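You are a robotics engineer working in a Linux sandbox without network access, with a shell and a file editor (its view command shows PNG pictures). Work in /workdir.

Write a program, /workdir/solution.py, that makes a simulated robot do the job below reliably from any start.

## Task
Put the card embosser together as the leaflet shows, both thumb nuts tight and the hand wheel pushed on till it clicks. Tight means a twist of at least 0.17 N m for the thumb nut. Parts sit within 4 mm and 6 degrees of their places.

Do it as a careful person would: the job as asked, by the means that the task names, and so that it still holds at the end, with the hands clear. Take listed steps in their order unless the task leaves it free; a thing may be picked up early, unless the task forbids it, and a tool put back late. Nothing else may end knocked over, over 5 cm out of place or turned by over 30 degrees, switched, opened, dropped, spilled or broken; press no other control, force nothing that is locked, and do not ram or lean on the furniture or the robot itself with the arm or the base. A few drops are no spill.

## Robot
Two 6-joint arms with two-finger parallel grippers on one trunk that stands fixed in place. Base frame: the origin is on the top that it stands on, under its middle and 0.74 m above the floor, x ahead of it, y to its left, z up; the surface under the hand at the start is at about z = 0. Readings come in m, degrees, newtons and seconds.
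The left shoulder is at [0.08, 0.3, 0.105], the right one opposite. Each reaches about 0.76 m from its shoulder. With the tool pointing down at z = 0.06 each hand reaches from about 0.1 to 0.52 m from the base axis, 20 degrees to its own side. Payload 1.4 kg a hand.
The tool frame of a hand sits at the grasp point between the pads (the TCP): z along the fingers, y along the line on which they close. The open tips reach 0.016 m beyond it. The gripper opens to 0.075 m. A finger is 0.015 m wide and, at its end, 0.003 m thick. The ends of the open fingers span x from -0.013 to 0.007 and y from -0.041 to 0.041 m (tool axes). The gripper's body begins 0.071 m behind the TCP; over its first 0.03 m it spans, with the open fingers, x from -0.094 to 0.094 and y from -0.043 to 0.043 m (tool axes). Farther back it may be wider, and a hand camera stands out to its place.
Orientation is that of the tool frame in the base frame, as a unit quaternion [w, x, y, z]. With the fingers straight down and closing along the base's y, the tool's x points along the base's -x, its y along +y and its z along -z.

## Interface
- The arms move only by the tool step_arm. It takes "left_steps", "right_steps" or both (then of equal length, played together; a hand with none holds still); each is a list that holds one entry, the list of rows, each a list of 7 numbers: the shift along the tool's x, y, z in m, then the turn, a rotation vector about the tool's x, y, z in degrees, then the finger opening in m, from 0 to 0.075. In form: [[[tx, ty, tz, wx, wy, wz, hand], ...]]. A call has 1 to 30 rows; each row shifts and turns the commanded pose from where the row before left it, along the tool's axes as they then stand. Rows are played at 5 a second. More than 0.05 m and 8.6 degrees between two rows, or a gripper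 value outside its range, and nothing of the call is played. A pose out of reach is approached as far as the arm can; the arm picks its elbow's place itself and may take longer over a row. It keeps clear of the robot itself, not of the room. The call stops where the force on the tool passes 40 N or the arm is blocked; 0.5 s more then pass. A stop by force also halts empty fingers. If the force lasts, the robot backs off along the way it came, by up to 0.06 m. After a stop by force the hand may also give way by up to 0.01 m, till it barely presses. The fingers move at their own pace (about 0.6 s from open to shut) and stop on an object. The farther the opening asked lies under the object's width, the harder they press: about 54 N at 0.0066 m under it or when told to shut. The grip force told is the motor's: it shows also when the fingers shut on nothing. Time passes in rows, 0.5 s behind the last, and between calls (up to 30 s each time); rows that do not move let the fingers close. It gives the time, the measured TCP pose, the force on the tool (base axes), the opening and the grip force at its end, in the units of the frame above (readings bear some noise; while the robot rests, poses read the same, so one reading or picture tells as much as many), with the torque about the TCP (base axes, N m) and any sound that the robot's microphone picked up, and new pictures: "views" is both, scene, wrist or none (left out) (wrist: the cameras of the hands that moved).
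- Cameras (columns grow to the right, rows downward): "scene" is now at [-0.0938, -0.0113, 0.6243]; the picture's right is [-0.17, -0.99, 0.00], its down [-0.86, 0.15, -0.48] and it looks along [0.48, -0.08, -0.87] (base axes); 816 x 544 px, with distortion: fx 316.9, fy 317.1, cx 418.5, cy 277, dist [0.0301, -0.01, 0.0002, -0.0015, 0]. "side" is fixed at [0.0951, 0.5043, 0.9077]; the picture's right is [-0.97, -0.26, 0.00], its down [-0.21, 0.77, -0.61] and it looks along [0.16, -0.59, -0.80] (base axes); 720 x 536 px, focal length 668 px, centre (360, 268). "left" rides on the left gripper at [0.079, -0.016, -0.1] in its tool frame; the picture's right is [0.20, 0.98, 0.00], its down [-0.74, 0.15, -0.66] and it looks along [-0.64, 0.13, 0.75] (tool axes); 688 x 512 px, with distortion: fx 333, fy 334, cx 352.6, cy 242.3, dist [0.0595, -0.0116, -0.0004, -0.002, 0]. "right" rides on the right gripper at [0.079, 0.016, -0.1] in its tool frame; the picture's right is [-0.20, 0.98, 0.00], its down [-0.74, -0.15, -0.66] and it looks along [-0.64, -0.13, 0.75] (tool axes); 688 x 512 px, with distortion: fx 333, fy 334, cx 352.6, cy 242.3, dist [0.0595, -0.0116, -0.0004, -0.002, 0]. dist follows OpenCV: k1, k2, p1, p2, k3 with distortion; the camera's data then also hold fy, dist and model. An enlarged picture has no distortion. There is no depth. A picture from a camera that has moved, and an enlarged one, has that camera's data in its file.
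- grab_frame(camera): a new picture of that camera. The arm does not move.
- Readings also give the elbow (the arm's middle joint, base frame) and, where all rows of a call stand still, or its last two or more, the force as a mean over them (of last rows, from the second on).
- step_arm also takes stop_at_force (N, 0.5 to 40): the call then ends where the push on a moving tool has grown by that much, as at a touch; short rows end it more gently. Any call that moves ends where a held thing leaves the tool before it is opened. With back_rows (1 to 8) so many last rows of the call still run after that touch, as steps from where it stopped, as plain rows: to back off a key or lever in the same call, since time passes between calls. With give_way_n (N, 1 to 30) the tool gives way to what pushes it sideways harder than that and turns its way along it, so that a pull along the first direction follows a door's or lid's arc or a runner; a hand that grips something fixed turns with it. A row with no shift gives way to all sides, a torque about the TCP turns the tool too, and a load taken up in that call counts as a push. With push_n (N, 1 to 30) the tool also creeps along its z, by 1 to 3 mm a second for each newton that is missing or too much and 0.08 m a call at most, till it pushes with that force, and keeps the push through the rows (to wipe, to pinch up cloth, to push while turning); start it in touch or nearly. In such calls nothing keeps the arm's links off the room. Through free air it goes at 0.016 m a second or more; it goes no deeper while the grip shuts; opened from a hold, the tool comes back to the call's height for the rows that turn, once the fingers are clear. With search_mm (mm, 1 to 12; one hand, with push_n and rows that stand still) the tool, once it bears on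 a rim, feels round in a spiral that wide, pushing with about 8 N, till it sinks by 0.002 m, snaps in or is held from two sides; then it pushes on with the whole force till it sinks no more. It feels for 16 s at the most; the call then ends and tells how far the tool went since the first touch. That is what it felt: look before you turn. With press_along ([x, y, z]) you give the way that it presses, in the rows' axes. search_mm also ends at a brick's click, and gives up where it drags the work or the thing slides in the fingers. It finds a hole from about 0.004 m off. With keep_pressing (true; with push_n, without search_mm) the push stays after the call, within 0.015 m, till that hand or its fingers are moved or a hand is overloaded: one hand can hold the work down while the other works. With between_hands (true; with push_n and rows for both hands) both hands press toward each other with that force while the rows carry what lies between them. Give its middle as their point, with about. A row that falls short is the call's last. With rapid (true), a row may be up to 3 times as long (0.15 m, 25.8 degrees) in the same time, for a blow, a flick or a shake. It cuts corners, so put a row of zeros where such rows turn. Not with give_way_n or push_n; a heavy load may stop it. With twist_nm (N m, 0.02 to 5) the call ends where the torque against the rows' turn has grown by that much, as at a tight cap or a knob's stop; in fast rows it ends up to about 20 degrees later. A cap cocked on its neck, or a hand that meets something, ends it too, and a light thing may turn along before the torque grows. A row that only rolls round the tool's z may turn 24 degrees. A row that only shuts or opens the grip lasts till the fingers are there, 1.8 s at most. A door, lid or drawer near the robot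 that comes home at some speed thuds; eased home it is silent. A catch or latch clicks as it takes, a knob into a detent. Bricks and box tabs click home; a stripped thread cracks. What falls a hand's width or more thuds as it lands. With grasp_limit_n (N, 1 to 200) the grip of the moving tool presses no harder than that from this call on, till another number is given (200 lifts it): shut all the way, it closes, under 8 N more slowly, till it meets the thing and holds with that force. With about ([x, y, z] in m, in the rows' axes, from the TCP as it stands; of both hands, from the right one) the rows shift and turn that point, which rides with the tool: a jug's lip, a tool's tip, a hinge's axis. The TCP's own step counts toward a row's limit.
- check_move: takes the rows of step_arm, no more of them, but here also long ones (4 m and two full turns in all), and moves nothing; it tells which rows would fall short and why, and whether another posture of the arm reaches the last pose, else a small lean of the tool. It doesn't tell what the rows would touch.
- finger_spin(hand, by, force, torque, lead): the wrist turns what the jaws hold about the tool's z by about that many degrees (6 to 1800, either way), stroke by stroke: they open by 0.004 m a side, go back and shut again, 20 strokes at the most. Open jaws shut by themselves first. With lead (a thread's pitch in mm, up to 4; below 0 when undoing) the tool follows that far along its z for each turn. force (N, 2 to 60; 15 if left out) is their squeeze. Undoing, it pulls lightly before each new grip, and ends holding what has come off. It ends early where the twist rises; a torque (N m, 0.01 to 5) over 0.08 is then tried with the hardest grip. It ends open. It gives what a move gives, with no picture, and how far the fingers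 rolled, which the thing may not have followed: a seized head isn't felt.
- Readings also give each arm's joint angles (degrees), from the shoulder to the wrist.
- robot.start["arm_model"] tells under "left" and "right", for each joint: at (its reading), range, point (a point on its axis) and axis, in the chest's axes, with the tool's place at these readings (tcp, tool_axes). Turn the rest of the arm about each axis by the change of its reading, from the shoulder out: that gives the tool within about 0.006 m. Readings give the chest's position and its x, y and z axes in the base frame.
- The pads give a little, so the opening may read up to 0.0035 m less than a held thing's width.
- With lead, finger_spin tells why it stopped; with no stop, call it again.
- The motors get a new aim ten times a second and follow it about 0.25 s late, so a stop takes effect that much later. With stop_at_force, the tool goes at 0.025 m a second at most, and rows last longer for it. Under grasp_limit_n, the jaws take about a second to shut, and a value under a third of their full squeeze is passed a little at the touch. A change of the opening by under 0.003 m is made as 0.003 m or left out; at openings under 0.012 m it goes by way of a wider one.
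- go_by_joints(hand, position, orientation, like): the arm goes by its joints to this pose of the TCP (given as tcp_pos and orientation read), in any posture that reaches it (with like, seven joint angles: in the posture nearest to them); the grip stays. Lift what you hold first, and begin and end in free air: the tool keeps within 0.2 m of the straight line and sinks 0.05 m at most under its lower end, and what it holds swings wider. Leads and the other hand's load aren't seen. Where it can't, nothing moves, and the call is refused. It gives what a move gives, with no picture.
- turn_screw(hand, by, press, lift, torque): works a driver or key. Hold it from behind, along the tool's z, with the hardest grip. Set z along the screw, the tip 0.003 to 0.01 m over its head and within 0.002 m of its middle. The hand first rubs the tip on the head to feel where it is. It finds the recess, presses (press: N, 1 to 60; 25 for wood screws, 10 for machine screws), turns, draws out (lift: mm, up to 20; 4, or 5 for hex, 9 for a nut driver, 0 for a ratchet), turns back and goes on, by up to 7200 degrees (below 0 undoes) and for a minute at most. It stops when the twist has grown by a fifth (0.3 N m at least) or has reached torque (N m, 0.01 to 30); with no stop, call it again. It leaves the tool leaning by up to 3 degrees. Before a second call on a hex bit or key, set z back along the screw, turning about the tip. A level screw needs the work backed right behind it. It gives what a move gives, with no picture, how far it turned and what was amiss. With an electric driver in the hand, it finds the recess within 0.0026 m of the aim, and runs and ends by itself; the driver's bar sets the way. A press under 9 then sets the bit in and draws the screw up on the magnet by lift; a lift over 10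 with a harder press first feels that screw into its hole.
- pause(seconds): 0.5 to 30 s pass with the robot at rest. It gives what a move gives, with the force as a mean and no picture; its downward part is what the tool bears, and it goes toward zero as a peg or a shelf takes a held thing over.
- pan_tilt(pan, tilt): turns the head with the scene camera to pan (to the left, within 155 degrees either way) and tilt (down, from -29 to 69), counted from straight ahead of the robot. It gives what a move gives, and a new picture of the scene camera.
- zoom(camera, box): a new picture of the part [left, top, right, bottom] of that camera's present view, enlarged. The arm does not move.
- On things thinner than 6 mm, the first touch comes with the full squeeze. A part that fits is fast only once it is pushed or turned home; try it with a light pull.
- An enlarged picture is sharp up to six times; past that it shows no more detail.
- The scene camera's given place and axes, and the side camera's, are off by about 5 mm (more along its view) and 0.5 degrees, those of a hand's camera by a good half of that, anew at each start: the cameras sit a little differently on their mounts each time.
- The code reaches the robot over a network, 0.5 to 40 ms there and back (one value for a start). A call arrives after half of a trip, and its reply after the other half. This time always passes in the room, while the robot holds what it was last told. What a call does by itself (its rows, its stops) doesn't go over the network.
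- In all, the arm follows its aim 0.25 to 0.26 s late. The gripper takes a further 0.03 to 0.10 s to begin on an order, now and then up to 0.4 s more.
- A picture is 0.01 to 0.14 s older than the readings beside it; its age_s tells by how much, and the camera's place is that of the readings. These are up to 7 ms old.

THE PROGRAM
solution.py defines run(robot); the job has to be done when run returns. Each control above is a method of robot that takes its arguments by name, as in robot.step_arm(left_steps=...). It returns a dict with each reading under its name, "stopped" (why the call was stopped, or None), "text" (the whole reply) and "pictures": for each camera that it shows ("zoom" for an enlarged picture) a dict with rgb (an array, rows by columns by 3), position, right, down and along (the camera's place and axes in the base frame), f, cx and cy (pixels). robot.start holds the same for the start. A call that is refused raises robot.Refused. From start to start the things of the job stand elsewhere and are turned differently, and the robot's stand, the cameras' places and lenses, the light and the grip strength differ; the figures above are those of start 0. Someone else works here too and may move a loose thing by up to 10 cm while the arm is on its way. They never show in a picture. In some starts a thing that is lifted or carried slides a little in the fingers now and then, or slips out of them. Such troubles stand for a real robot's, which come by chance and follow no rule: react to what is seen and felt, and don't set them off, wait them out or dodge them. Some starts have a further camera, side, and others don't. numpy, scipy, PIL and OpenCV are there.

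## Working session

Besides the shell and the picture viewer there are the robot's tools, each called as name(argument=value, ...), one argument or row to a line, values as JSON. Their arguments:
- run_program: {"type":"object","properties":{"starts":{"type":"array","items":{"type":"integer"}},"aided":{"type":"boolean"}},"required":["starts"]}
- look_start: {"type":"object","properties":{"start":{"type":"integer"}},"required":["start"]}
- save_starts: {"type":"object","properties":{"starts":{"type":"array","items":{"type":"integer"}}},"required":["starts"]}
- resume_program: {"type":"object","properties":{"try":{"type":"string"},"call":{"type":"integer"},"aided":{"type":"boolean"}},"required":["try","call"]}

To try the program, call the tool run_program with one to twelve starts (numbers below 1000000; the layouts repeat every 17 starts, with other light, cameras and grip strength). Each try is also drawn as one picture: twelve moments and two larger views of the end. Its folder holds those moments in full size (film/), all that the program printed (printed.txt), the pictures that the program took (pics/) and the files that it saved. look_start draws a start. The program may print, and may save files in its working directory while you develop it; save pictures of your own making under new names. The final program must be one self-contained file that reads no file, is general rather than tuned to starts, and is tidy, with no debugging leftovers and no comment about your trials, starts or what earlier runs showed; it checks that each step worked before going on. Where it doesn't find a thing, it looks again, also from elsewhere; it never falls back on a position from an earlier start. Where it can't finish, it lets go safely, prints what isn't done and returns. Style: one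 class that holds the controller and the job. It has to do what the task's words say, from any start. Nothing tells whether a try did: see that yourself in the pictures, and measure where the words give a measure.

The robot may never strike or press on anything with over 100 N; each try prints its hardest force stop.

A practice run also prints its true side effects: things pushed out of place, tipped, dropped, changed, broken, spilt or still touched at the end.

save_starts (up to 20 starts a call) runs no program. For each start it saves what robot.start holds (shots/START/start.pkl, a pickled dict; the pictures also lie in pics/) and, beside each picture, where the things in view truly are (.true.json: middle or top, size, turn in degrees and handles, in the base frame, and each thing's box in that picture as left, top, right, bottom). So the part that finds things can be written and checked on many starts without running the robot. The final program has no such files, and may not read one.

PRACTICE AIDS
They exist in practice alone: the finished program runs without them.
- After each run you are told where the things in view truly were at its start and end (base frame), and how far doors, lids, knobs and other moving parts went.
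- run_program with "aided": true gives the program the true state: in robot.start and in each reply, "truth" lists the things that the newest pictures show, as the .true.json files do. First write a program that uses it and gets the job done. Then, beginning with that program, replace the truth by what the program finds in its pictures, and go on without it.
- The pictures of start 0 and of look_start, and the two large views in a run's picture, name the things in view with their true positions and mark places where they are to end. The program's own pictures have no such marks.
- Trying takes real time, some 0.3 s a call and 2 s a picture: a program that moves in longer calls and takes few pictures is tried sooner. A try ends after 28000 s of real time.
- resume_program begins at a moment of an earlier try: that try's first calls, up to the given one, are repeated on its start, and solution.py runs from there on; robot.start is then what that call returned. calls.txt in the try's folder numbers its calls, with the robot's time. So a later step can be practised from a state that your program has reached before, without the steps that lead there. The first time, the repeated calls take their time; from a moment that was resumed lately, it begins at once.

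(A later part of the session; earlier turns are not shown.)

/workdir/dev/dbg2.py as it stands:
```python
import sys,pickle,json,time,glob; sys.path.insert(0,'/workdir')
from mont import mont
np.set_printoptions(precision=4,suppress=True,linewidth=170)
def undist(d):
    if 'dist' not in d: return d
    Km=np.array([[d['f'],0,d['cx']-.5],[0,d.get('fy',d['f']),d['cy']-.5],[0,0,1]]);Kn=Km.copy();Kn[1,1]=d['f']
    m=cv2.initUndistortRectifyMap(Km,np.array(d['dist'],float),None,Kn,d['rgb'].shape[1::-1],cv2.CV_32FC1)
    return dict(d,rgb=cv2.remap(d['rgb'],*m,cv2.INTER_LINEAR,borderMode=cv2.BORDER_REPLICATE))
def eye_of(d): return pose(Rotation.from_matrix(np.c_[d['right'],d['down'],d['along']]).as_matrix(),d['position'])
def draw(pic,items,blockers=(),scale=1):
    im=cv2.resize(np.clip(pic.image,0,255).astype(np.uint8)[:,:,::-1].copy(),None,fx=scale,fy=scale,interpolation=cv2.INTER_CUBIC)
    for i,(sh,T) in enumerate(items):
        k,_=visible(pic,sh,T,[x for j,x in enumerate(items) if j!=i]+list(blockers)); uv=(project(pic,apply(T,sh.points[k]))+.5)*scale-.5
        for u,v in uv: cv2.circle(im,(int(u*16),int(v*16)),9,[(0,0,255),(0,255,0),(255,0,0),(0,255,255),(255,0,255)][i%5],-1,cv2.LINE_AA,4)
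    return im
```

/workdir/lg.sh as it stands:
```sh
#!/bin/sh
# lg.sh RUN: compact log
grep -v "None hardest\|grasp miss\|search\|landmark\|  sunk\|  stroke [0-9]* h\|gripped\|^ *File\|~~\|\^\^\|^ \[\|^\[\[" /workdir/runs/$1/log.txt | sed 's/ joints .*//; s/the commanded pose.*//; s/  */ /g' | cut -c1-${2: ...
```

```bash
cd /workdir && cat src/a_lib.py
```

```text
"""Puts the card embosser together with the right arm, guided by its wrist camera.

Things are found by fitting the edges of their models to the camera's pictures. A held part
and the frame are measured in the same picture, so the arm's own errors drop out of each fit.
Poses are 4x4 matrices in metres; model sizes are written in millimetres.
"""
from types import SimpleNamespace as Record

import cv2
import numpy as np
from numpy.lib.stride_tricks import sliding_window_view
from scipy.optimize import least_squares
from scipy.spatial.transform import Rotation

MM = 1e-3
DEG = np.pi / 180
X, Y, Z = np.eye(3)


# ---------------------------------------------------------------- rigid motions

def rotation(vector):
    return cv2.Rodrigues(np.asarray(vector, float))[0]


def rotation_vector(matrix):
    return Rotation.from_matrix(matrix[:3, :3]).as_rotvec()


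def pose(axes=np.eye(3), place=(0, 0, 0)):
    matrix = np.eye(4)
    matrix[:3, :3], matrix[:3, 3] = axes, place
    return matrix


def shift(*millimetres):
    return pose(place=np.ravel(millimetres) * MM)


def turn(axis, degrees, about=np.zeros(3)):
    axes = rotation(axis * degrees * DEG)
    return pose(axes, about - axes @ about)


def inverse(matrix):
    return pose(matrix[:3, :3].T, -matrix[:3, :3].T @ matrix[:3, 3])


def apply(matrix, points):
    return points @ matrix[:3, :3].T + matrix[:3, 3]


def difference(new, old):
    """Shift and rotation vector that lead from one pose to another."""
    return np.r_[new[:3, 3] - old[:3, 3], rotation_vector(new[:3, :3] @ old[:3, :3].T)]


def moved(matrix, step):
    return pose(rotation(step[3:]) @ matrix[:3, :3], matrix[:3, 3] + step[:3])


def norm(vectors):
    return np.linalg.norm(vectors, axis=-1)


def unit(vectors):
    return vectors / (norm(vectors)[..., None] + 1e-12)


# ---------------------------------------------------------------- shapes

def solid(corners, faces, smooth=()):
    """A convex piece. Its smooth edges show only where they form the outline."""
    corners = np.asarray(corners, float) * MM
    planes, owners = [], {}
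    for index, face in enumerate(faces):
        rim = corners[face] - corners[face[0]]
        normal = unit(np.cross(rim, np.roll(rim, -1, 0)).sum(0) / MM ** 2)
        normal *= np.sign(normal @ (corners[face[0]] - corners.mean(0)))
        planes.append([*normal, -normal @ corners[face[0]]])
        for ends in zip(face, np.roll(face, -1)):
            owners.setdefault(tuple(sorted(ends)), []).append(normal)
    edges = [(corners[a], corners[b], *sides, (a, b) not in smooth)
             for (a, b), sides in owners.items()]
    middle = corners.mean(0)
    return Record(edges=edges, corners=corners, planes=np.array(planes), middle=middle,
                  radius=norm(corners - middle).max())


def stack(*sections, axis=2, smooth=False):
    """The convex piece through outlines, each given as (points, place on the axis)."""
    n, m = len(sections[0][0]), len(sections)
    corners = [np.roll([*point, at], axis + 1) for outline, at in sections for point in outline]
    faces = [list(range(n)), list(range((m - 1) * n, m * n))]
    faces += [[j + i, j + (i + 1) % n, j + n + (i + 1) % n, j + n + i]
              for j in range(0, (m - 1) * n, n) for i in range(n)]
    return solid(corners, faces, {(i, i + n) for i in range((m - 1) * n)} if smooth else ())


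def rectangle(x0, x1, y0, y1):
    return [(x0, y0), (x1, y0), (x1, y1), (x0, y1)]


def circle(radius, at=(0, 0), n=24):
    angles = np.arange(n) * 2 * np.pi / n
    return at + np.c_[np.cos(angles), np.sin(angles)] * radius * 2 / (1 + np.cos(np.pi / n))


def prism(outline, low, high, axis=2):
    return stack((outline, low), (outline, high), axis=axis)


def box(x0, x1, y0, y1, z0, z1):
    return prism(rectangle(x0, x1, y0, y1), z0, z1)


def lathe(*profile, at=(0, 0), axis=2, n=24):
    return stack(*[(circle(r, at, n), h) for r, h in profile], axis=axis, smooth=True)


def lines(pairs, normal):
    """Edges drawn on a surface, without a body of their own."""
    return Record(planes=None, edges=[(np.multiply(a, MM), np.multiply(b, MM), normal, normal, True)
                                      for a, b in pairs])


def loop(outline, at, side=1, axis=2):
    points = np.array([np.roll([*point, at], axis + 1) for point in outline])
    return lines(zip(points, np.roll(points, -1, 0)), side * np.eye(3)[axis])


def placed(piece, at):
    axes = at[:3, :3]
    edges = [(apply(at, a), apply(at, b), axes @ one, axes @ other, sharp) for a, b, one, other, sharp in piece.edges]
    if piece.planes is None:
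        return Record(edges=edges, planes=None)
    return Record(edges=edges, planes=piece.planes @ inverse(at), corners=apply(at, piece.corners),
                  middle=apply(at, piece.middle), radius=piece.radius)


def shape(pieces, spacing=1.0):
    """Pieces joined to a model, with points along its edges and inside it."""
    start, end, one, other, sharp = map(np.array, zip(*[e for p in pieces for e in p.edges]))
    counts = np.maximum(1, norm(end - start) / (spacing * MM)).astype(int)
    edge = np.repeat(np.arange(len(counts)), counts)
    along = np.concatenate([(np.arange(count) + 0.5) / count for count in counts])
    points = start[edge] + along[:, None] * (end - start)[edge]
    solids = [piece for piece in pieces if piece.planes is not None]
    random, inside = np.random.default_rng(0), np.zeros((0, 3))
    if solids:
        sizes = np.array([np.sort(np.ptp(s.corners, axis=0))[1:].prod() for s in solids]) ** 1.5
        inside = np.array([s.middle + 0.7 * (random.choice(s.corners) - s.middle)
                           for s in random.choice(solids, 40, p=sizes / sizes.sum())])
    middle = (points.min(0) + points.max(0)) / 2
    return Record(points=points, tangents=unit(end - start)[edge], sharp=sharp[edge],
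                  sides=np.stack([one[edge], other[edge]]), solids=solids, inside=inside,
                  probes=points[::max(1, round(3 / spacing))], middle=middle,
                  radius=norm(points - middle).max())


def gap_between(first, first_pose, second, second_pose, enough=0.03):
    """How far two shapes stand apart (below zero: overlap), up to enough."""
    least = enough
    for a, a_pose, b, b_pose in ((first, first_pose, second, second_pose),
                                 (second, second_pose, first, first_pose)):
        points = apply(inverse(b_pose) @ a_pose, a.probes)
        points = points[norm(points - b.middle) < b.radius + least]
        for piece in b.solids if len(points) else ():
            near = points[norm(points - piece.middle) < piece.radius + max(least, 0)]
            if len(near):
                least = min(least, (near @ piece.planes[:, :3].T + piece.planes[:, 3]).max(1).min())
    return least


def least_gap(movers, obstacles, enough=0.02):
    """The least gap, up to enough, between two lists of shapes with their poses."""
    for mover in movers:
        for obstacle in obstacles:
            enough = gap_between(*mover, *obstacle, enough)
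    return enough


# ---------------------------------------------------------------- models

def frame_pieces():
    """X leads away from the robot, Y along the rollers to the left, Z up from the table."""
    pieces = [box(-87.6, 51.6, -72.35, 72.35, 0, 11.3)]
    for s in (1, -1):
        pieces += [prism([(12, t * 6.5), (12, t * 30), (100, t * 30), (100, t * 8.5), (96.8, t * 6.5)],
                         s * 54, s * 66, axis=1) for t in (1, -1)]
        pieces += [box(-7.5, 7.5, s * 53.99, s * 66.01, 12, 38),
                   prism([(s * 54, 12), (s * 50.4, 12), (s * 50.4, 33), (s * 54, 36.2)], -14, 14, axis=0),
                   lathe((3, 100), (3, 118.5), (2, 119.5), at=(s * 17, s * 60), n=16),
                   box(-80, -28, s * 36, s * 47, 12, 20),
                   loop(rectangle(-78, -30, s * 38, s * 45), 20)]
        pieces += [loop(circle(3.7, (x, s * 62.7), 16), 13.5) for x in (-78.2, 41.8)]
    return pieces


def block_pieces(height):
    return [box(-11, 11, 6.6, 9.7, 0, height), box(-11, 11, -6.6, -9.7, 0, height),
            box(-6, 6, -6.8, 6.8, 0.01, height - 0.01)]


def part_pieces(kind):
    """Each part in the attitude that it has in the finished embosser."""
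    if kind == 'feed table':
        return [box(-22, 22, -43, 43, 45, 48)] + [
            box(-21.99, 21.99, s * 40, s * 43.01, 0, 47.99) for s in (1, -1)]
    if kind == 'rubber roller':
        return [lathe((16, -48), (16, 48), axis=1, n=32), lathe((6, -70), (6, -48), axis=1),
                lathe((6, 48), (6, 72), axis=1), lathe((4, 72), (4, 87), (2, 90), axis=1)]
    if kind == 'fluted roller':
        return [lathe((12.8, -49.6), (16, -47.8), (16, 47.8), (12.8, 49.6), axis=1, n=32)] + [
            lathe((6, s * 49.6), (6, s * 70), axis=1) for s in (1, -1)]
    if kind == 'bridge plate':
        return [box(-26, 26, -73, 73, 0, 8)] + [loop(circle(4, (s * 17, s * 60), 16), 8) for s in (1, -1)]
    if kind == 'thumb nut':
        return [lathe((12.7, 4), (12.7, 13), n=32), lathe((12, 13), (12, 14), n=32), lathe((9.8, 0), (9.8, 4), n=32), loop(circle(3.35, n=16), 14)]
    if kind == 'hand wheel':
        return [lathe((24, -9), (25.6, -7), (25.6, 7), (24, 9), axis=1, n=32)] + [
            loop(circle(r), s * 9, s, axis=1) for s, r in ((1, 19.8), (1, 7.9), (1, 4.3), (-1, 4.3))]
    return block_pieces({'bearing block': 20, 'pressure block': 18}[kind])


def hand_pieces(opening):
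    """The gripper in tool axes: two fingers, its body and the camera on its stalk."""
    half, pieces = opening / MM / 2, []
    for s in (1, -1):
        tip, knee, root = [(rectangle(back, 7, s * half, s * (half + thick)), z) for back, thick, z in
                           ((-5.5, 2.8, 15.7), (-28.8, 7.5, -11), (-70, 26, -58))]
        pieces += [stack(tip, knee), stack(knee, root), box(-93, -30, s * half, s * (half + 27), -62, -50)]
    return pieces + [box(-94, 15, -46, 46, -100, -58), box(-120, 10, -43, 43, -190, -100),
                     box(10, 70, 4, 28, -135, -105),
                     prism([(-108, 70), (-94, 86), (-108, 98), (-114, 98), (-124, 84)], 2, 30, axis=1)]


def finger_outline(opening):
    """The stretches of the fingers' edges that the wrist camera sees against the room."""
    pairs = []
    for s in (1, -1):
        tip_out, knee, root, tip_in, heel, back = [
            np.array([x, s * (opening / MM / 2 + y), z]) for x, y, z in
            ((7, 2.77, 15.7), (7, 7.5, -11), (7, 24.6, -52), (7, 0, 15.7), (-5.5, -0.3, 15.7),
             (-64.6, 2.7, -52))]
        pairs += [(a + u * (b - a), a + v * (b - a)) for a, b, u, v in (
            (tip_out, knee, 0.05, 0.95), (knee, root, 0.05, 0.6), (tip_in, tip_out, 0.3, 0.7),
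            (tip_in, heel, 0.15, 0.85), (heel, back, 0.04, 0.6))]
    return shape([lines(pairs, X)], 0.7)


# Bounds of log(red / green), log(blue / green) and log(brightness), against the table's grey.
BRASS = ((0.1, -4, -3), (0.68, -0.5, 1))
COLOURS = {
    'frame': ((-1, -0.18, -3), (-0.18, 0.15, 1)),
    'feed table': ((0.17, -0.1, -3), (0.68, 0.32, 1)),
    'rubber roller': ((-0.15, -0.2, -4), (0.25, 0.25, -0.65)),
    'fluted roller': ((-0.1, -0.2, -1.5), (0.16, 0.1, 1)),
    'bearing block': BRASS,
    'pressure block': ((0.62, -0.35, -3), (2, 0.4, 1)),
    'bridge plate': ((-0.14, -0.1, -0.4), (0.1, 0.12, 1)),
    'thumb nut': BRASS,
    'hand wheel': ((-0.02, 0.2, -3), (0.6, 1.2, 1)),
}


# ---------------------------------------------------------------- pictures

def picture(shot, eye, white=None):
    """An undistorted shot, taken by a camera at the pose eye."""
    image = cv2.GaussianBlur(shot['rgb'].astype(np.float32), (0, 0), 0.8)
    tone = np.log(np.dstack([(image[..., [0, 2]] + 3) / (image[..., 1:2] + 3), image.mean(2) + 3]))
    if white is None:
        grey = (image.min(2) > 70) & (image.max(2) < 250) & (np.abs(tone[..., :2]).max(2) < 0.25)
        white = np.median(tone[grey], axis=0) if grey.any() else np.array([0, 0, 5.1])
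    return Record(image=image, tone=tone - white, white=white, eye=eye, f=shot['f'], maps={},
                  centre=np.array([shot['cx'], shot['cy']]) - 0.5, size=np.array(image.shape[1::-1]))


def project(pic, points):
    local = apply(inverse(pic.eye), points)
    return local[..., :2] / np.maximum(local[..., 2:], 0.01) * pic.f + pic.centre


def ray(pic, pixel):
    return pic.eye[:3, :3] @ np.r_[(pixel - pic.centre) / pic.f, 1]


def in_picture(pic, pixels):
    return ((pixels > 3) & (pixels < pic.size - 4)).all(-1)


def hidden(pic, points, model, at):
    """Which of the points lie behind the model."""
    back = inverse(at)
    eye = apply(back, pic.eye[:3, 3])
    rays = apply(back, points) - eye
    lengths, rays = norm(rays), unit(rays)
    behind = np.zeros(len(points), bool)
    for piece in model.solids:
        offset = piece.middle - eye
        reach = rays @ offset
        near = np.flatnonzero(~behind & (offset @ offset - reach ** 2 < piece.radius ** 2)
                              & (reach - piece.radius < lengths))
        if len(near):
            slope = rays[near] @ piece.planes[:, :3].T
            slope[np.abs(slope) < 1e-9] = 1e-9
            cut = -(piece.planes[:, :3] @ eye + piece.planes[:, 3] + 0.05 * MM) / slope
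            enter, leave = np.where(slope < 0, cut, 0).max(1), np.where(slope > 0, cut, 9).min(1)
            behind[near] = (0 < enter) & (enter < leave) & (enter < lengths[near])
    return behind


def visible(pic, model, at, blockers=()):
    """The model's edge points that show, and their share of those that face the camera."""
    facing = (model.sides * (apply(inverse(at), pic.eye[:3, 3]) - model.points)).sum(2) > 0
    shown = np.flatnonzero(np.where(model.sharp, facing.any(0), facing[0] != facing[1]))
    shown = shown[~hidden(pic, apply(at, model.points[shown]), model, at)]
    total = len(shown)
    shown = shown[in_picture(pic, project(pic, apply(at, model.points[shown])))]
    for blocker in blockers:
        shown = shown[~hidden(pic, apply(at, model.points[shown]), *blocker)]
    return shown, len(shown) / max(total, 1)


def edge_pixels(pic, model, at, shown):
    """Where edge points fall in the picture, and the edges' normals there."""
    pixels = project(pic, apply(at, model.points[shown]))
    along = unit(project(pic, apply(at, model.points[shown] + 1e-4 * model.tangents[shown])) - pixels)
    return pixels, along[:, ::-1] * (-1, 1)


def edges_across(pic, pixels, normals, reach):
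    """Offsets and strengths of the four strongest edges across each point."""
    steps = np.arange(-reach - 2.0, reach + 3)
    profile = 0
    for side in (-2, 0, 2):
        spots = (pixels + side * normals[:, ::-1] * (1, -1))[:, None] + steps[:, None] * normals[:, None]
        profile += cv2.remap(pic.image, spots.astype(np.float32), None, cv2.INTER_LINEAR,
                             borderMode=cv2.BORDER_REPLICATE) / 3
    slope = norm(profile[:, 2:] - profile[:, :-2]) / 2
    before, here, after = slope[:, :-2], slope[:, 1:-1], slope[:, 2:]
    strength = here * 8 / np.sqrt(profile[:, 2:-2].mean(2) + 4)
    strength[(here < before) | (here <= after) | (strength < 2)] = 0
    offsets = steps[2:-2] + 0.5 * (before - after) / np.minimum(before - 2 * here + after, -1e-6)
    best = np.argsort(-strength, axis=1)[:, :4]
    return np.take_along_axis(offsets, best, 1), np.take_along_axis(strength, best, 1)


def belief(millimetres, degrees, axes=np.eye(3)):
    """How firmly a fit keeps to its expected pose, from the errors expected along the axes."""
    spread = np.r_[np.broadcast_to(millimetres, 3) * MM, np.broadcast_to(degrees, 3) * DEG]
    both = np.kron(np.eye(2), axes[:3, :3])
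    return both @ np.diag(spread ** -2.0) @ both.T


def fit(pic, model, at, firmness, blockers=(), expected=None, widths=(6, 4, 2.5, 1.5, 1)):
    """Draws the model onto the picture's edges. Gives its pose, the share of its shown
    edges that were found, and the share that shows."""
    middle = pose(place=model.middle)
    expected = (at if expected is None else expected) @ middle
    for width in widths:
        shown, share = visible(pic, model, at, blockers)
        if len(shown) < 12:
            return Record(pose=at, match=0.0, share=share)
        start, normals = edge_pixels(pic, model, at, shown)
        offsets, strengths = edges_across(pic, start, normals, int(2.5 * width + 2))
        rows = np.arange(len(shown))
        for _ in range(5):
            points = apply(at, model.points[shown])
            misses = offsets - ((project(pic, points) - start) * normals).sum(1)[:, None]
            weights = np.minimum(strengths / 8, 1) / (1 + (misses / width) ** 2) ** 2
            best = weights.argmax(1)
            miss, weight = misses[rows, best], weights[rows, best] / (10 * max(width / 2, 0.7) ** 2)
            local = apply(inverse(pic.eye), points)
            pull = np.c_[normals, -(normals * local[:, :2]).sum(1) / local[:, 2]] * pic.f / local[:, 2:]
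            pull = pull @ pic.eye[:3, :3].T
            jacobian = np.c_[pull, np.cross(points - apply(at, model.middle), pull)]
            step = np.linalg.solve(jacobian.T @ (jacobian * weight[:, None]) + firmness,
                                   jacobian.T @ (weight * miss) + firmness @ difference(expected, at @ middle))
            at = moved(at @ middle, step) @ inverse(middle)
    found = (np.abs(miss) < max(1.5, 0.4 * MM * pic.f / local[:, 2].mean())) & (weight > 0)
    return Record(pose=at, match=found.mean(), share=share)


def painted(pic, kind):
    """Which pixels have the colour of that kind of thing."""
    if kind not in pic.maps:
        low, high = COLOURS[kind]
        pic.maps[kind] = ((pic.tone > low) & (pic.tone < high)).all(2).astype(np.float32)
    return pic.maps[kind]


def colour_share(pic, kind, model, at, blockers=()):
    points = apply(at, model.inside)
    for blocker in blockers:
        points = points[~hidden(pic, points, *blocker)]
    pixels = project(pic, points)
    columns, rows = np.round(pixels[in_picture(pic, pixels)]).astype(int).T
    return painted(pic, kind)[rows, columns].mean() if len(rows) else 0.0


def windows(pic, kind, level, half):
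    """Shrunk maps of edges in eight directions and of the kind's colour, as sliding windows."""
    def shrunk(image):
        return cv2.resize(image, None, fx=1 / level, fy=1 / level, interpolation=cv2.INTER_AREA)

    if (kind, level, half) not in pic.maps:
        small = shrunk(np.sqrt(pic.image + 4) * 2)
        gx, gy = cv2.Sobel(small, -1, 1, 0), cv2.Sobel(small, -1, 0, 1)
        xx, xy, yy = (gx * gx).sum(2), (gx * gy).sum(2), (gy * gy).sum(2)
        maps = [np.clip((np.cos(a) * (xx - yy) + 2 * np.sin(a) * xy) / (xx + yy + 9), 0, 1) ** 2
                * np.minimum((xx + yy) / 100, 1) ** 0.25 for a in np.arange(8) * np.pi / 4]
        maps.append(shrunk(painted(pic, kind)) if kind else np.ones_like(xx))
        maps = np.pad(np.float32(maps), ((0, 0), (half, half + 2), (half, half + 2)))
        pic.maps[kind, level, half] = sliding_window_view(maps, (2 * half + 1,) * 2, axis=(1, 2))
    return pic.maps[kind, level, half]


def slide(pic, kind, model, at, reach, blockers=(), level=2, across=Z):
    """The best shift of the model by up to reach pixels, square to across, and its score."""
    shown, share = visible(pic, model, at, blockers)
    inside = project(pic, apply(at, model.inside))
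    inside = inside[in_picture(pic, inside)]
    if len(shown) < 12 or (kind and not len(inside)):
        return Record(pose=at, score=0.0, share=0.0)
    pixels, normals = edge_pixels(pic, model, at, shown[::max(1, len(shown) // 200)])
    half = int(reach / level) + 1
    maps = windows(pic, kind, level, half)
    direction = np.round(np.arctan2(normals[:, 1], normals[:, 0]) * 8 / np.pi).astype(int) % 8
    weight = (np.bincount(direction, minlength=8) + 8.0)[direction] ** -0.5
    columns, rows = ((pixels + 0.5) // level).astype(int).T
    score = np.tensordot(weight / weight.sum(), maps[direction, rows, columns], 1)
    if kind:
        columns, rows = ((inside + 0.5) // level).astype(int).T
        score *= 0.25 + 0.75 * maps[8, rows, columns].mean(0)
    steps = np.linspace(-1, 1, 2 * half + 1)
    score *= 1 - 0.05 * (steps[:, None] ** 2 + steps ** 2)
    row, column = np.unravel_index(score.argmax(), score.shape)
    spot, eye = apply(at, model.points[shown]).mean(0), pic.eye[:3, 3]
    way = ray(pic, project(pic, spot) + level * (np.array([column, row]) - half))
    step = eye + way * ((spot - eye) @ across) / (way @ across) - spot
    return Record(pose=pose(place=step) @ at, score=score[row, column], share=share)
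```

```bash
cd /workdir && ls runs | tail -12; cat dev/off.py dev/t22.py dev/t53.py; nproc; free -g
```

```text
039_start3
040_start19
040_start21
040_start22
040_start30
041_start2
042_start19
042_start22
042_start23
042_start28
042_start30
042_start31
exec(open('/workdir/solution.py').read());exec(open('/workdir/dev/dbg2.py').read());from builtins import print
def load(run,n):
    png,shot,state=pickle.load(open(f'/workdir/runs/{run}/p{n:03d}.pkl','rb'))
    job=revive(pickle.loads(state));shot['rgb']=cv2.imdecode(png,1)
    pic=picture(shot,job.tool()@job.arm.mount,job.white);pic.n=n;pic.items=[];pic.rgb=shot['rgb']
    return job,pic
exec(open('../solution.py').read());exec(open('dbg2.py').read());from builtins import print
NAMES={'rubber roller':(0,-10,0),'fluted roller':(0,0,0),'bearing block':(0,0,-10.5),'pressure block':(0,0,-9),'bridge plate':(0,0,-4),'feed table':(0,0,-24),'thumb nut':(0,0,-7),'hand wheel':(0,0,0)}
def layout(n):
    tr={}
    for f in glob.glob(f'../shots/{n}/pics/*.true.json'):
        T=json.load(open(f));T=T if isinstance(T,list) else T.get('things',T)
        for t in T:
            L=tr.setdefault(t['name'],[])
            if all(norm(np.array(t['centre'])-u['centre'])>.005 for u in L): L.append(t)
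    S=pickle.load(open(f'../shots/{n}/start.pkl','rb'));j=Dev(Record(start=S,n=0))
    j.frame.pose=shift(378,-63,0) if tr['leaflet'][0]['centre'][0]>0.6 else shift(328,-13,0)
    j.site=j.frame.pose;R=turn(Z,tr['parts board'][0]['yaw']+90)
    for p in j.parts:
        if tr.get(p.kind): t=tr[p.kind].pop();p.pose=pose(place=t['centre'])@R@shift(NAMES[p.kind])
    return j
if __name__=='__main__':
  for n in map(int,sys.argv[1:]):
    j=layout(n);out=[];t=time.time()
    for p in j.parts:
        if p.pose is None: out.append(p.kind[:4]+' ?');p.fitted=p.seat;p.lay=shift(900,0,0);continue
        pl=j.plan_for(p);e='%.1f'%pl.ease
        if pl.ease<0: e+='>%.1f'%j.staging_for(p).ease
        p.twin=pl.twin_there
        g=pl.tool;yaw=np.degrees(np.arctan2(-g[0,1],g[1,1]));tilt=np.degrees(np.arcsin(g[2,0]))
        out.append('%s %s'%(p.kind[:3],e)+(' (%.0f,%.0f)'%(yaw,-tilt) if p.kind[0] in 'th' else ''))
        p.lay=p.pose;p.pose=j.seated(p);p.fitted=p.seat
    print(n,'S' if j.site[0,3]<.35 else 'U',' '.join(out),'%.0fs'%(time.time()-t),flush=True)
exec(open('/workdir/dev/off.py').read())
def states(run,a,b):
    for f in sorted(glob.glob(f'../runs/{run}/p*.pkl')):
        n=int(f[-7:-4])
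        if a<=n<=b: yield n,pickle.loads(pickle.load(open(f,'rb'))[2])
if __name__=='__main__':
  for run,a,b in (('042_start23',205,258),):
    for n,S in states(run,a,b): print(n,fmt(S['frame']['pose']),S['held'],np.round(S['reply']['right_tcp_pos'],3))
  for run,a,b in (('042_start31',178,200),('042_start19',168,182),('042_start22',592,603)):
    j=None
    for n,S in states(run,a,b):
        if j is None: j=revive(S)
        j.reply=S['reply'];r=j.readings();T=j.tool();R=chain(j.arm,r)[0];P=j.hand(.038).probes
        W=apply(inverse(j.site)@T,P);k=W[:,1].argmin()
        print(run,n,'hand min y from site %.1f'%(W[k,1]/MM),'raw %.1f'%(apply(R,P)[:,1].min()/MM),(P[k]/MM).round(),'z %.0f'%(W[k,2]/MM),S['reply']['right_contact_force'],'motor %.0f'%(apply(inverse(j.site)@elbow_and_motor(j.arm,r)[1],j.bulges[1].probes)[:,1].min()/MM),(r/DEG).round())
2
               total        used        free      shared  buff/cache   available
Mem:               3           0           3           0           0           3
Swap:              0           0           0
```

```bash
cd /workdir && ls runs/042_start22 | grep -v "^[ops][0-9]" ; ls runs/042_start22/film | head -20; ./lg.sh 042_start22 200 | tail -40; ./lg.sh 042_start19 200 | sed -n 20,110p
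```

```text
calls.txt
film
film.png
log.txt
pics
printed.txt
solution.py
00_0s.png
01_68s.png
02_113s.png
03_183s.png
04_294s.png
05_418s.png
06_662s.png
07_870s.png
08_1070s.png
09_1324s.png
10_1556s.png
11_1871s.png
== call 441 t 1112 real 534 thumb nut
 plan thumb nut ease 2.9 [-4.9 0. 20.1] [ 0. -25. 0.] [ 187.8 -380.6 5.5] [-0.6 0.1 -0.5]
 stud 457 0.91 1.00 [-0.2 0. -0. ] [-0. -0. 0.]
 gauge 1.2 aside 6.8
 line up 469 height 1.2 off [-0.13 -0.16 -0.09]
 seen in 5.3
 down 6.9 [1.0, 1.8, 0.6]
 placed 478 ('0.83 1.00', '[-1.2 0. 7.6] [-1.3 2.8 0.2]')
 stroke 60 20
 ! 579 step_arm stopped in row 13 (right hand): the torque grew by the amount asked; 
 stopped after 57 [0.01, 0.03, -0.3]
 moored [ 0.06 -0. -0.03 -0.03 -0.09 -0.8 ]
 ! 585 step_arm stopped in row 7 (right hand): the torque grew by the amount asked; 
 stopped after 23 [0.06, 0.13, -0.31]
 moored [ 0.1 -0.04 -0.44 0.62 -0.1 -1. ]
 final 0.5255913446933214
== call 591 t 1592 real 713 hand wheel
 plan hand wheel ease 2.3 [0. 4.3 7.6] [-7.9 7.9 89.8] [ 292.1 -368.8 30.5] [-0.2 -0. -1.6]
== call 604 t 1632 real 727 hand wheel
 plan hand wheel ease 2.3 [0. 4.3 7.6] [-7.9 7.9 89.8] [ 293.4 -370.5 30.4] [-0.3 -0.1 -1.7]
== call 617 t 1666 real 741 hand wheel
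 plan hand wheel ease 2.3 [0. 4.3 7.6] [-7.9 7.9 89.8] [ 293.3 -370.2 30.2] [-0.2 0.6 -1.6]
== call 630 t 1700 real 755 hand wheel
 plan hand wheel ease 2.3 [0. 4.3 7.6] [-7.9 7.9 89.8] [ 293.6 -370.3 30.3] [-0.3 0.7 -1.6]
== call 643 t 1734 real 770 hand wheel
 plan hand wheel ease 2.3 [0. 4.3 7.6] [-7.9 7.9 89.8] [ 293.6 -370.3 30.1] [-0.2 0.9 -1.6]
== call 656 t 1768 real 783 hand wheel
 plan hand wheel ease 2.3 [0. 4.3 7.6] [-7.9 7.9 89.8] [ 293.3 -370.3 30.1] [-0.3 0.9 -1.6]
== call 669 t 1803 real 797 hand wheel
 plan hand wheel ease 2.3 [0. 4.3 7.6] [-7.9 7.9 89.8] [ 293.4 -370.2 30.3] [-0.3 0.5 -1.6]
== call 682 t 1837 real 811 hand wheel
 plan hand wheel ease 2.3 [0. 4.3 7.6] [-7.9 7.9 89.8] [ 293.5 -370.4 30.3] [-0.3 0.2 -1.7]
Traceback (most recent call last):
RuntimeError: the hand wheel can't be fitted

== call 695 t 1871 real 825 end
 seen in 5.0
 down 2.8 [0.3, 0.0, 0.0]
 placed 95 ('0.98 0.49', '[ 0.5 -0.4 0.3] [-0.2 0.6 0.6]')
== call 95 t 218 real 158 bearing block
 plan bearing block ease -3.1 [ 4.7 0. 25.7] [ 0. 25. 0.] [ 235.1 -309.7 2.9] [0.1 0.6 5.2]
 stage 2.5 ('[ 1. 0. 26.7] [0. 5. 0.]', '[194.1 -52.4 -0.1] [ 0. 0. 179.9]')
== call 117 t 264 real 179 bearing block
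 plan bearing block ease 2.5 [-3.8 0. 26. ] [ 0. -20. 0.] [193.8 -55.2 -1.5] [ 0.8 3.8 179.9]
 line up 132 height 9.3 off [-0.93 1.28 -0.26]
 line up 134 height 3.4 off [ 0.36 -0.43 -0.18]
 line up 136 height 3.9 off [-1.12 -0.26 -0.11]
 seen in 7.3
 down 2.2 [-1.6, -0.9, -1.8]
 placed 144 ('0.95 0.49', '[ 0.8 -0.2 0.1] [-1.9 0.7 -0.9]')
== call 144 t 329 real 210 fluted roller
 plan fluted roller ease 4.0 [-0. -1.3 7.6] [ 7.9 -7.9 89.8] [ 421.7 -277. 20.3] [-1.3 -0.1 6.5]
 line up 159 height -0.4 off [-0.27 -1.45 0.02]
 seen in 5.2
 down 1.4 [0.0, -0.8, -2.7]
 placed 168 ('0.95 0.70', '[-0. 0.6 1.1] [-1.1 -0.4 0.1]')
== call 168 t 380 real 234 pressure block
 plan pressure block ease -7.3 [ 1. 0. 25.7] [0. 5. 0.] [ 193.8 -359.9 3.8] [-0.7 0.1 6.4]
 stage 1.4 ('[-0. 8. 25.7] [ 0. -0. 90.]', '[194.1 -52.4 -0.1] [ 0. 0. -0.1]')
 ! 169 step_arm stopped in row 18 (right hand): the force on the tool passed its limit at 48 N (the readings are from after the stop); 
 ! 171 step_arm stopped in row 5 (right hand): the force on the tool passed its limit at 58 N (the readings are from after the stop); 
 ! 172 step_arm stopped in row 5 (right hand): the force on the tool passed its limit at 51 N (the readings are from after the stop); 
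 ! 174 step_arm stopped in row 3 (right hand): the force on the tool passed its limit at 48 N (the readings are from after the stop); 
 ! 176 step_arm stopped in row 4 (right hand): the force on the tool passed its limit at 63 N (the readings are from after the stop); 
 ! 178 step_arm stopped in row 4 (right hand): the force on the tool passed its limit at 48 N (the readings are from after the stop); 
 ! 180 step_arm stopped in row 3 (right hand): the force on the tool passed its limit at 50 N (the readings are from after the stop); 
== call 181 t 396 real 246 pressure block
 plan pressure block ease -6.3 [-0. 0. 25.7] [ 0. -0. 0.] [ 193.4 -360.7 4.5] [-0.6 1.1 7.1]
 stage 2.5 ('[ 2. 0. 25.5] [ 0. 10. 0.]', '[204.1 -72.4 -0.1] [ 0. 0. 179.9]')
 moored [-0.49 0.2 1.36 -1.07 -2.42 -1.3 ]
== call 202 t 438 real 265 pressure block
 plan pressure block ease 2.6 [-2. 0. 25.5] [ 0. -10. 0.] [207.4 -76.6 -1.7] [ 0.1 -3.8 -179.7]
 line up 219 height 3.7 off [-0.69 0.26 -0.11]
 seen in 8.0
 down 1.7 [-0.1, 0.0, -0.4]
 placed 227 ('0.94 0.85', '[ 0.5 -0.1 -0.4] [-0.2 1.1 0.1]')
== call 227 t 492 real 290 pressure block
 plan pressure block ease -2.7 [ 4.9 0. 24.6] [ 0. 25. 0.] [ 188.3 -315.4 3. ] [-0.3 -0.2 7.7]
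 stage 1.6 ('[-0. 6. 25.5] [ 7.9 -7.9 89.8]', '[194.1 -52.4 -0.1] [ 0. 0. -0.1]')
== call 248 t 537 real 308 pressure block
 plan pressure block ease 1.6 [-4. 0. 25.] [ 0. -20. 0.] [191. -57.8 -2.3] [-2.1 1.6 0.1]
 line up 265 height 1.8 off [-0.39 -0.04 -0.08]
 seen in 3.8
 down 5.9 [0.8, 1.2, 1.9]
 placed 273 ('0.96 0.87', '[-0.1 -0. 0.4] [-0.3 0.1 0.3]')
== call 273 t 589 real 333 bridge plate
 plan bridge plate ease 4.0 [-0. -2.5 13.4] [ 11.8 -11.8 89.4] [ 287. -250. 11.6] [-0.6 0.5 6.8]
 line up 288 height 1.3 off [-2.54 -0.31 -0.67]
 line up 290 height 3.0 off [-1.08 -0.8 -0.64]
 line up 292 height 4.3 off [ 0.87 0.63 -0.87]
 line up 294 height 1.3 off [ 0.34 0.31 -0.41]
 seen in 9.8
 down 2.1 [-2.5, -2.2, -2.5]
 placed 302 ('0.79 0.64', '[-1.9 0.9 1.1] [-0.4 -0. -0.8]')
== call 304 t 662 real 368 thumb nut
 plan thumb nut ease 3.1 [ 1. 0. 21.2] [0. 5. 0.] [ 198.5 -404.3 5.1] [0.1 0.6 0.1]
 stud 322 0.91 0.82 [ 0.1 0.1 -0. ] [0. 0. 0.]
 gauge -3.7 aside 8.6
 gauge -3.9 aside 8.7
 gauge -3.0 aside 9.2
 line up 350 height 3.4 off [-0.59 -0.25 -0.16]
 line up 353 height 4.5 off [ 0.1 0.16 -0.15]
 seen in 3.5
 down 8.3 [-0.4, -0.4, 2.0]
 see 361 thumb nut NONE
 placed 361 None
 see 363 thumb nut NONE
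 placed 363 None
== call 363 t 772 real 429 thumb nut
TROUBLE the thumb nut isn't to be found
== call 378 t 793 real 439 trouble
== call 378 t 793 real 439 thumb nut
TROUBLE the thumb nut isn't to be found
== call 393 t 815 real 449 trouble
== call 393 t 815 real 449 thumb nut
TROUBLE the thumb nut isn't to be found
== call 408 t 836 real 459 trouble
== call 408 t 836 real 459 thumb nut
TROUBLE the thumb nut isn't to be found
== call 423 t 858 real 470 trouble
== call 423 t 858 real 470 thumb nut
TROUBLE the thumb nut isn't to be found
== call 438 t 880 real 481 trouble
== call 438 t 880 real 481 thumb nut
TROUBLE the thumb nut isn't to be found
== call 453 t 901 real 492 trouble
== call 453 t 901 real 492 thumb nut
```

```bash
cd /workdir && ls runs/042_start19/o3[2-6]*.jpg; python3 mont.py v/a.png 3 0.6 runs/042_start19/o322.jpg runs/042_start19/o32[5-9].jpg runs/042_start19/o33*.jpg | tail -1; python3 mont.py v/b.png 3 0.6 runs/042_start19/o34[5-9].jpg runs/042_start19/o35*.jpg runs/042_start19/o36[0-3].jpg; cat mont.py
```

```text
runs/042_start19/o320.jpg
runs/042_start19/o321.jpg
runs/042_start19/o322.jpg
runs/042_start19/o328.jpg
runs/042_start19/o329.jpg
runs/042_start19/o336.jpg
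runs/042_start19/o337.jpg
runs/042_start19/o344.jpg
runs/042_start19/o345.jpg
runs/042_start19/o349.jpg
runs/042_start19/o350.jpg
runs/042_start19/o352.jpg
runs/042_start19/o353.jpg
runs/042_start19/o355.jpg
runs/042_start19/o356.jpg
runs/042_start19/o361.jpg
runs/042_start19/o363.jpg
runs/042_start19/o366.jpg
runs/042_start19/o368.jpg
import sys,cv2,numpy as np
def mont(files,out,cols=3,scale=1.0,label=True):
    ims=[cv2.imread(f) if isinstance(f,str) else f for f in files]
    ims=[cv2.resize(i,None,fx=scale,fy=scale,interpolation=cv2.INTER_AREA if scale<1 else cv2.INTER_CUBIC) for i in ims]
    h=max(i.shape[0] for i in ims); w=max(i.shape[1] for i in ims)
    rows=(len(ims)+cols-1)//cols
    M=np.zeros((rows*h,cols*w,3),np.uint8)
    for k,i in enumerate(ims):
        r,c=divmod(k,cols); M[r*h:r*h+i.shape[0],c*w:c*w+i.shape[1]]=i
        if label:
            t=files[k].split('/')[-1] if isinstance(files[k],str) else str(k)
            cv2.putText(M,t,(c*w+4,r*h+14),cv2.FONT_HERSHEY_SIMPLEX,0.45,(0,255,255),1)
    cv2.imwrite(out,M)
if __name__=='__main__':
    mont(sys.argv[4:],sys.argv[1],int(sys.argv[2]),float(sys.argv[3]))
```

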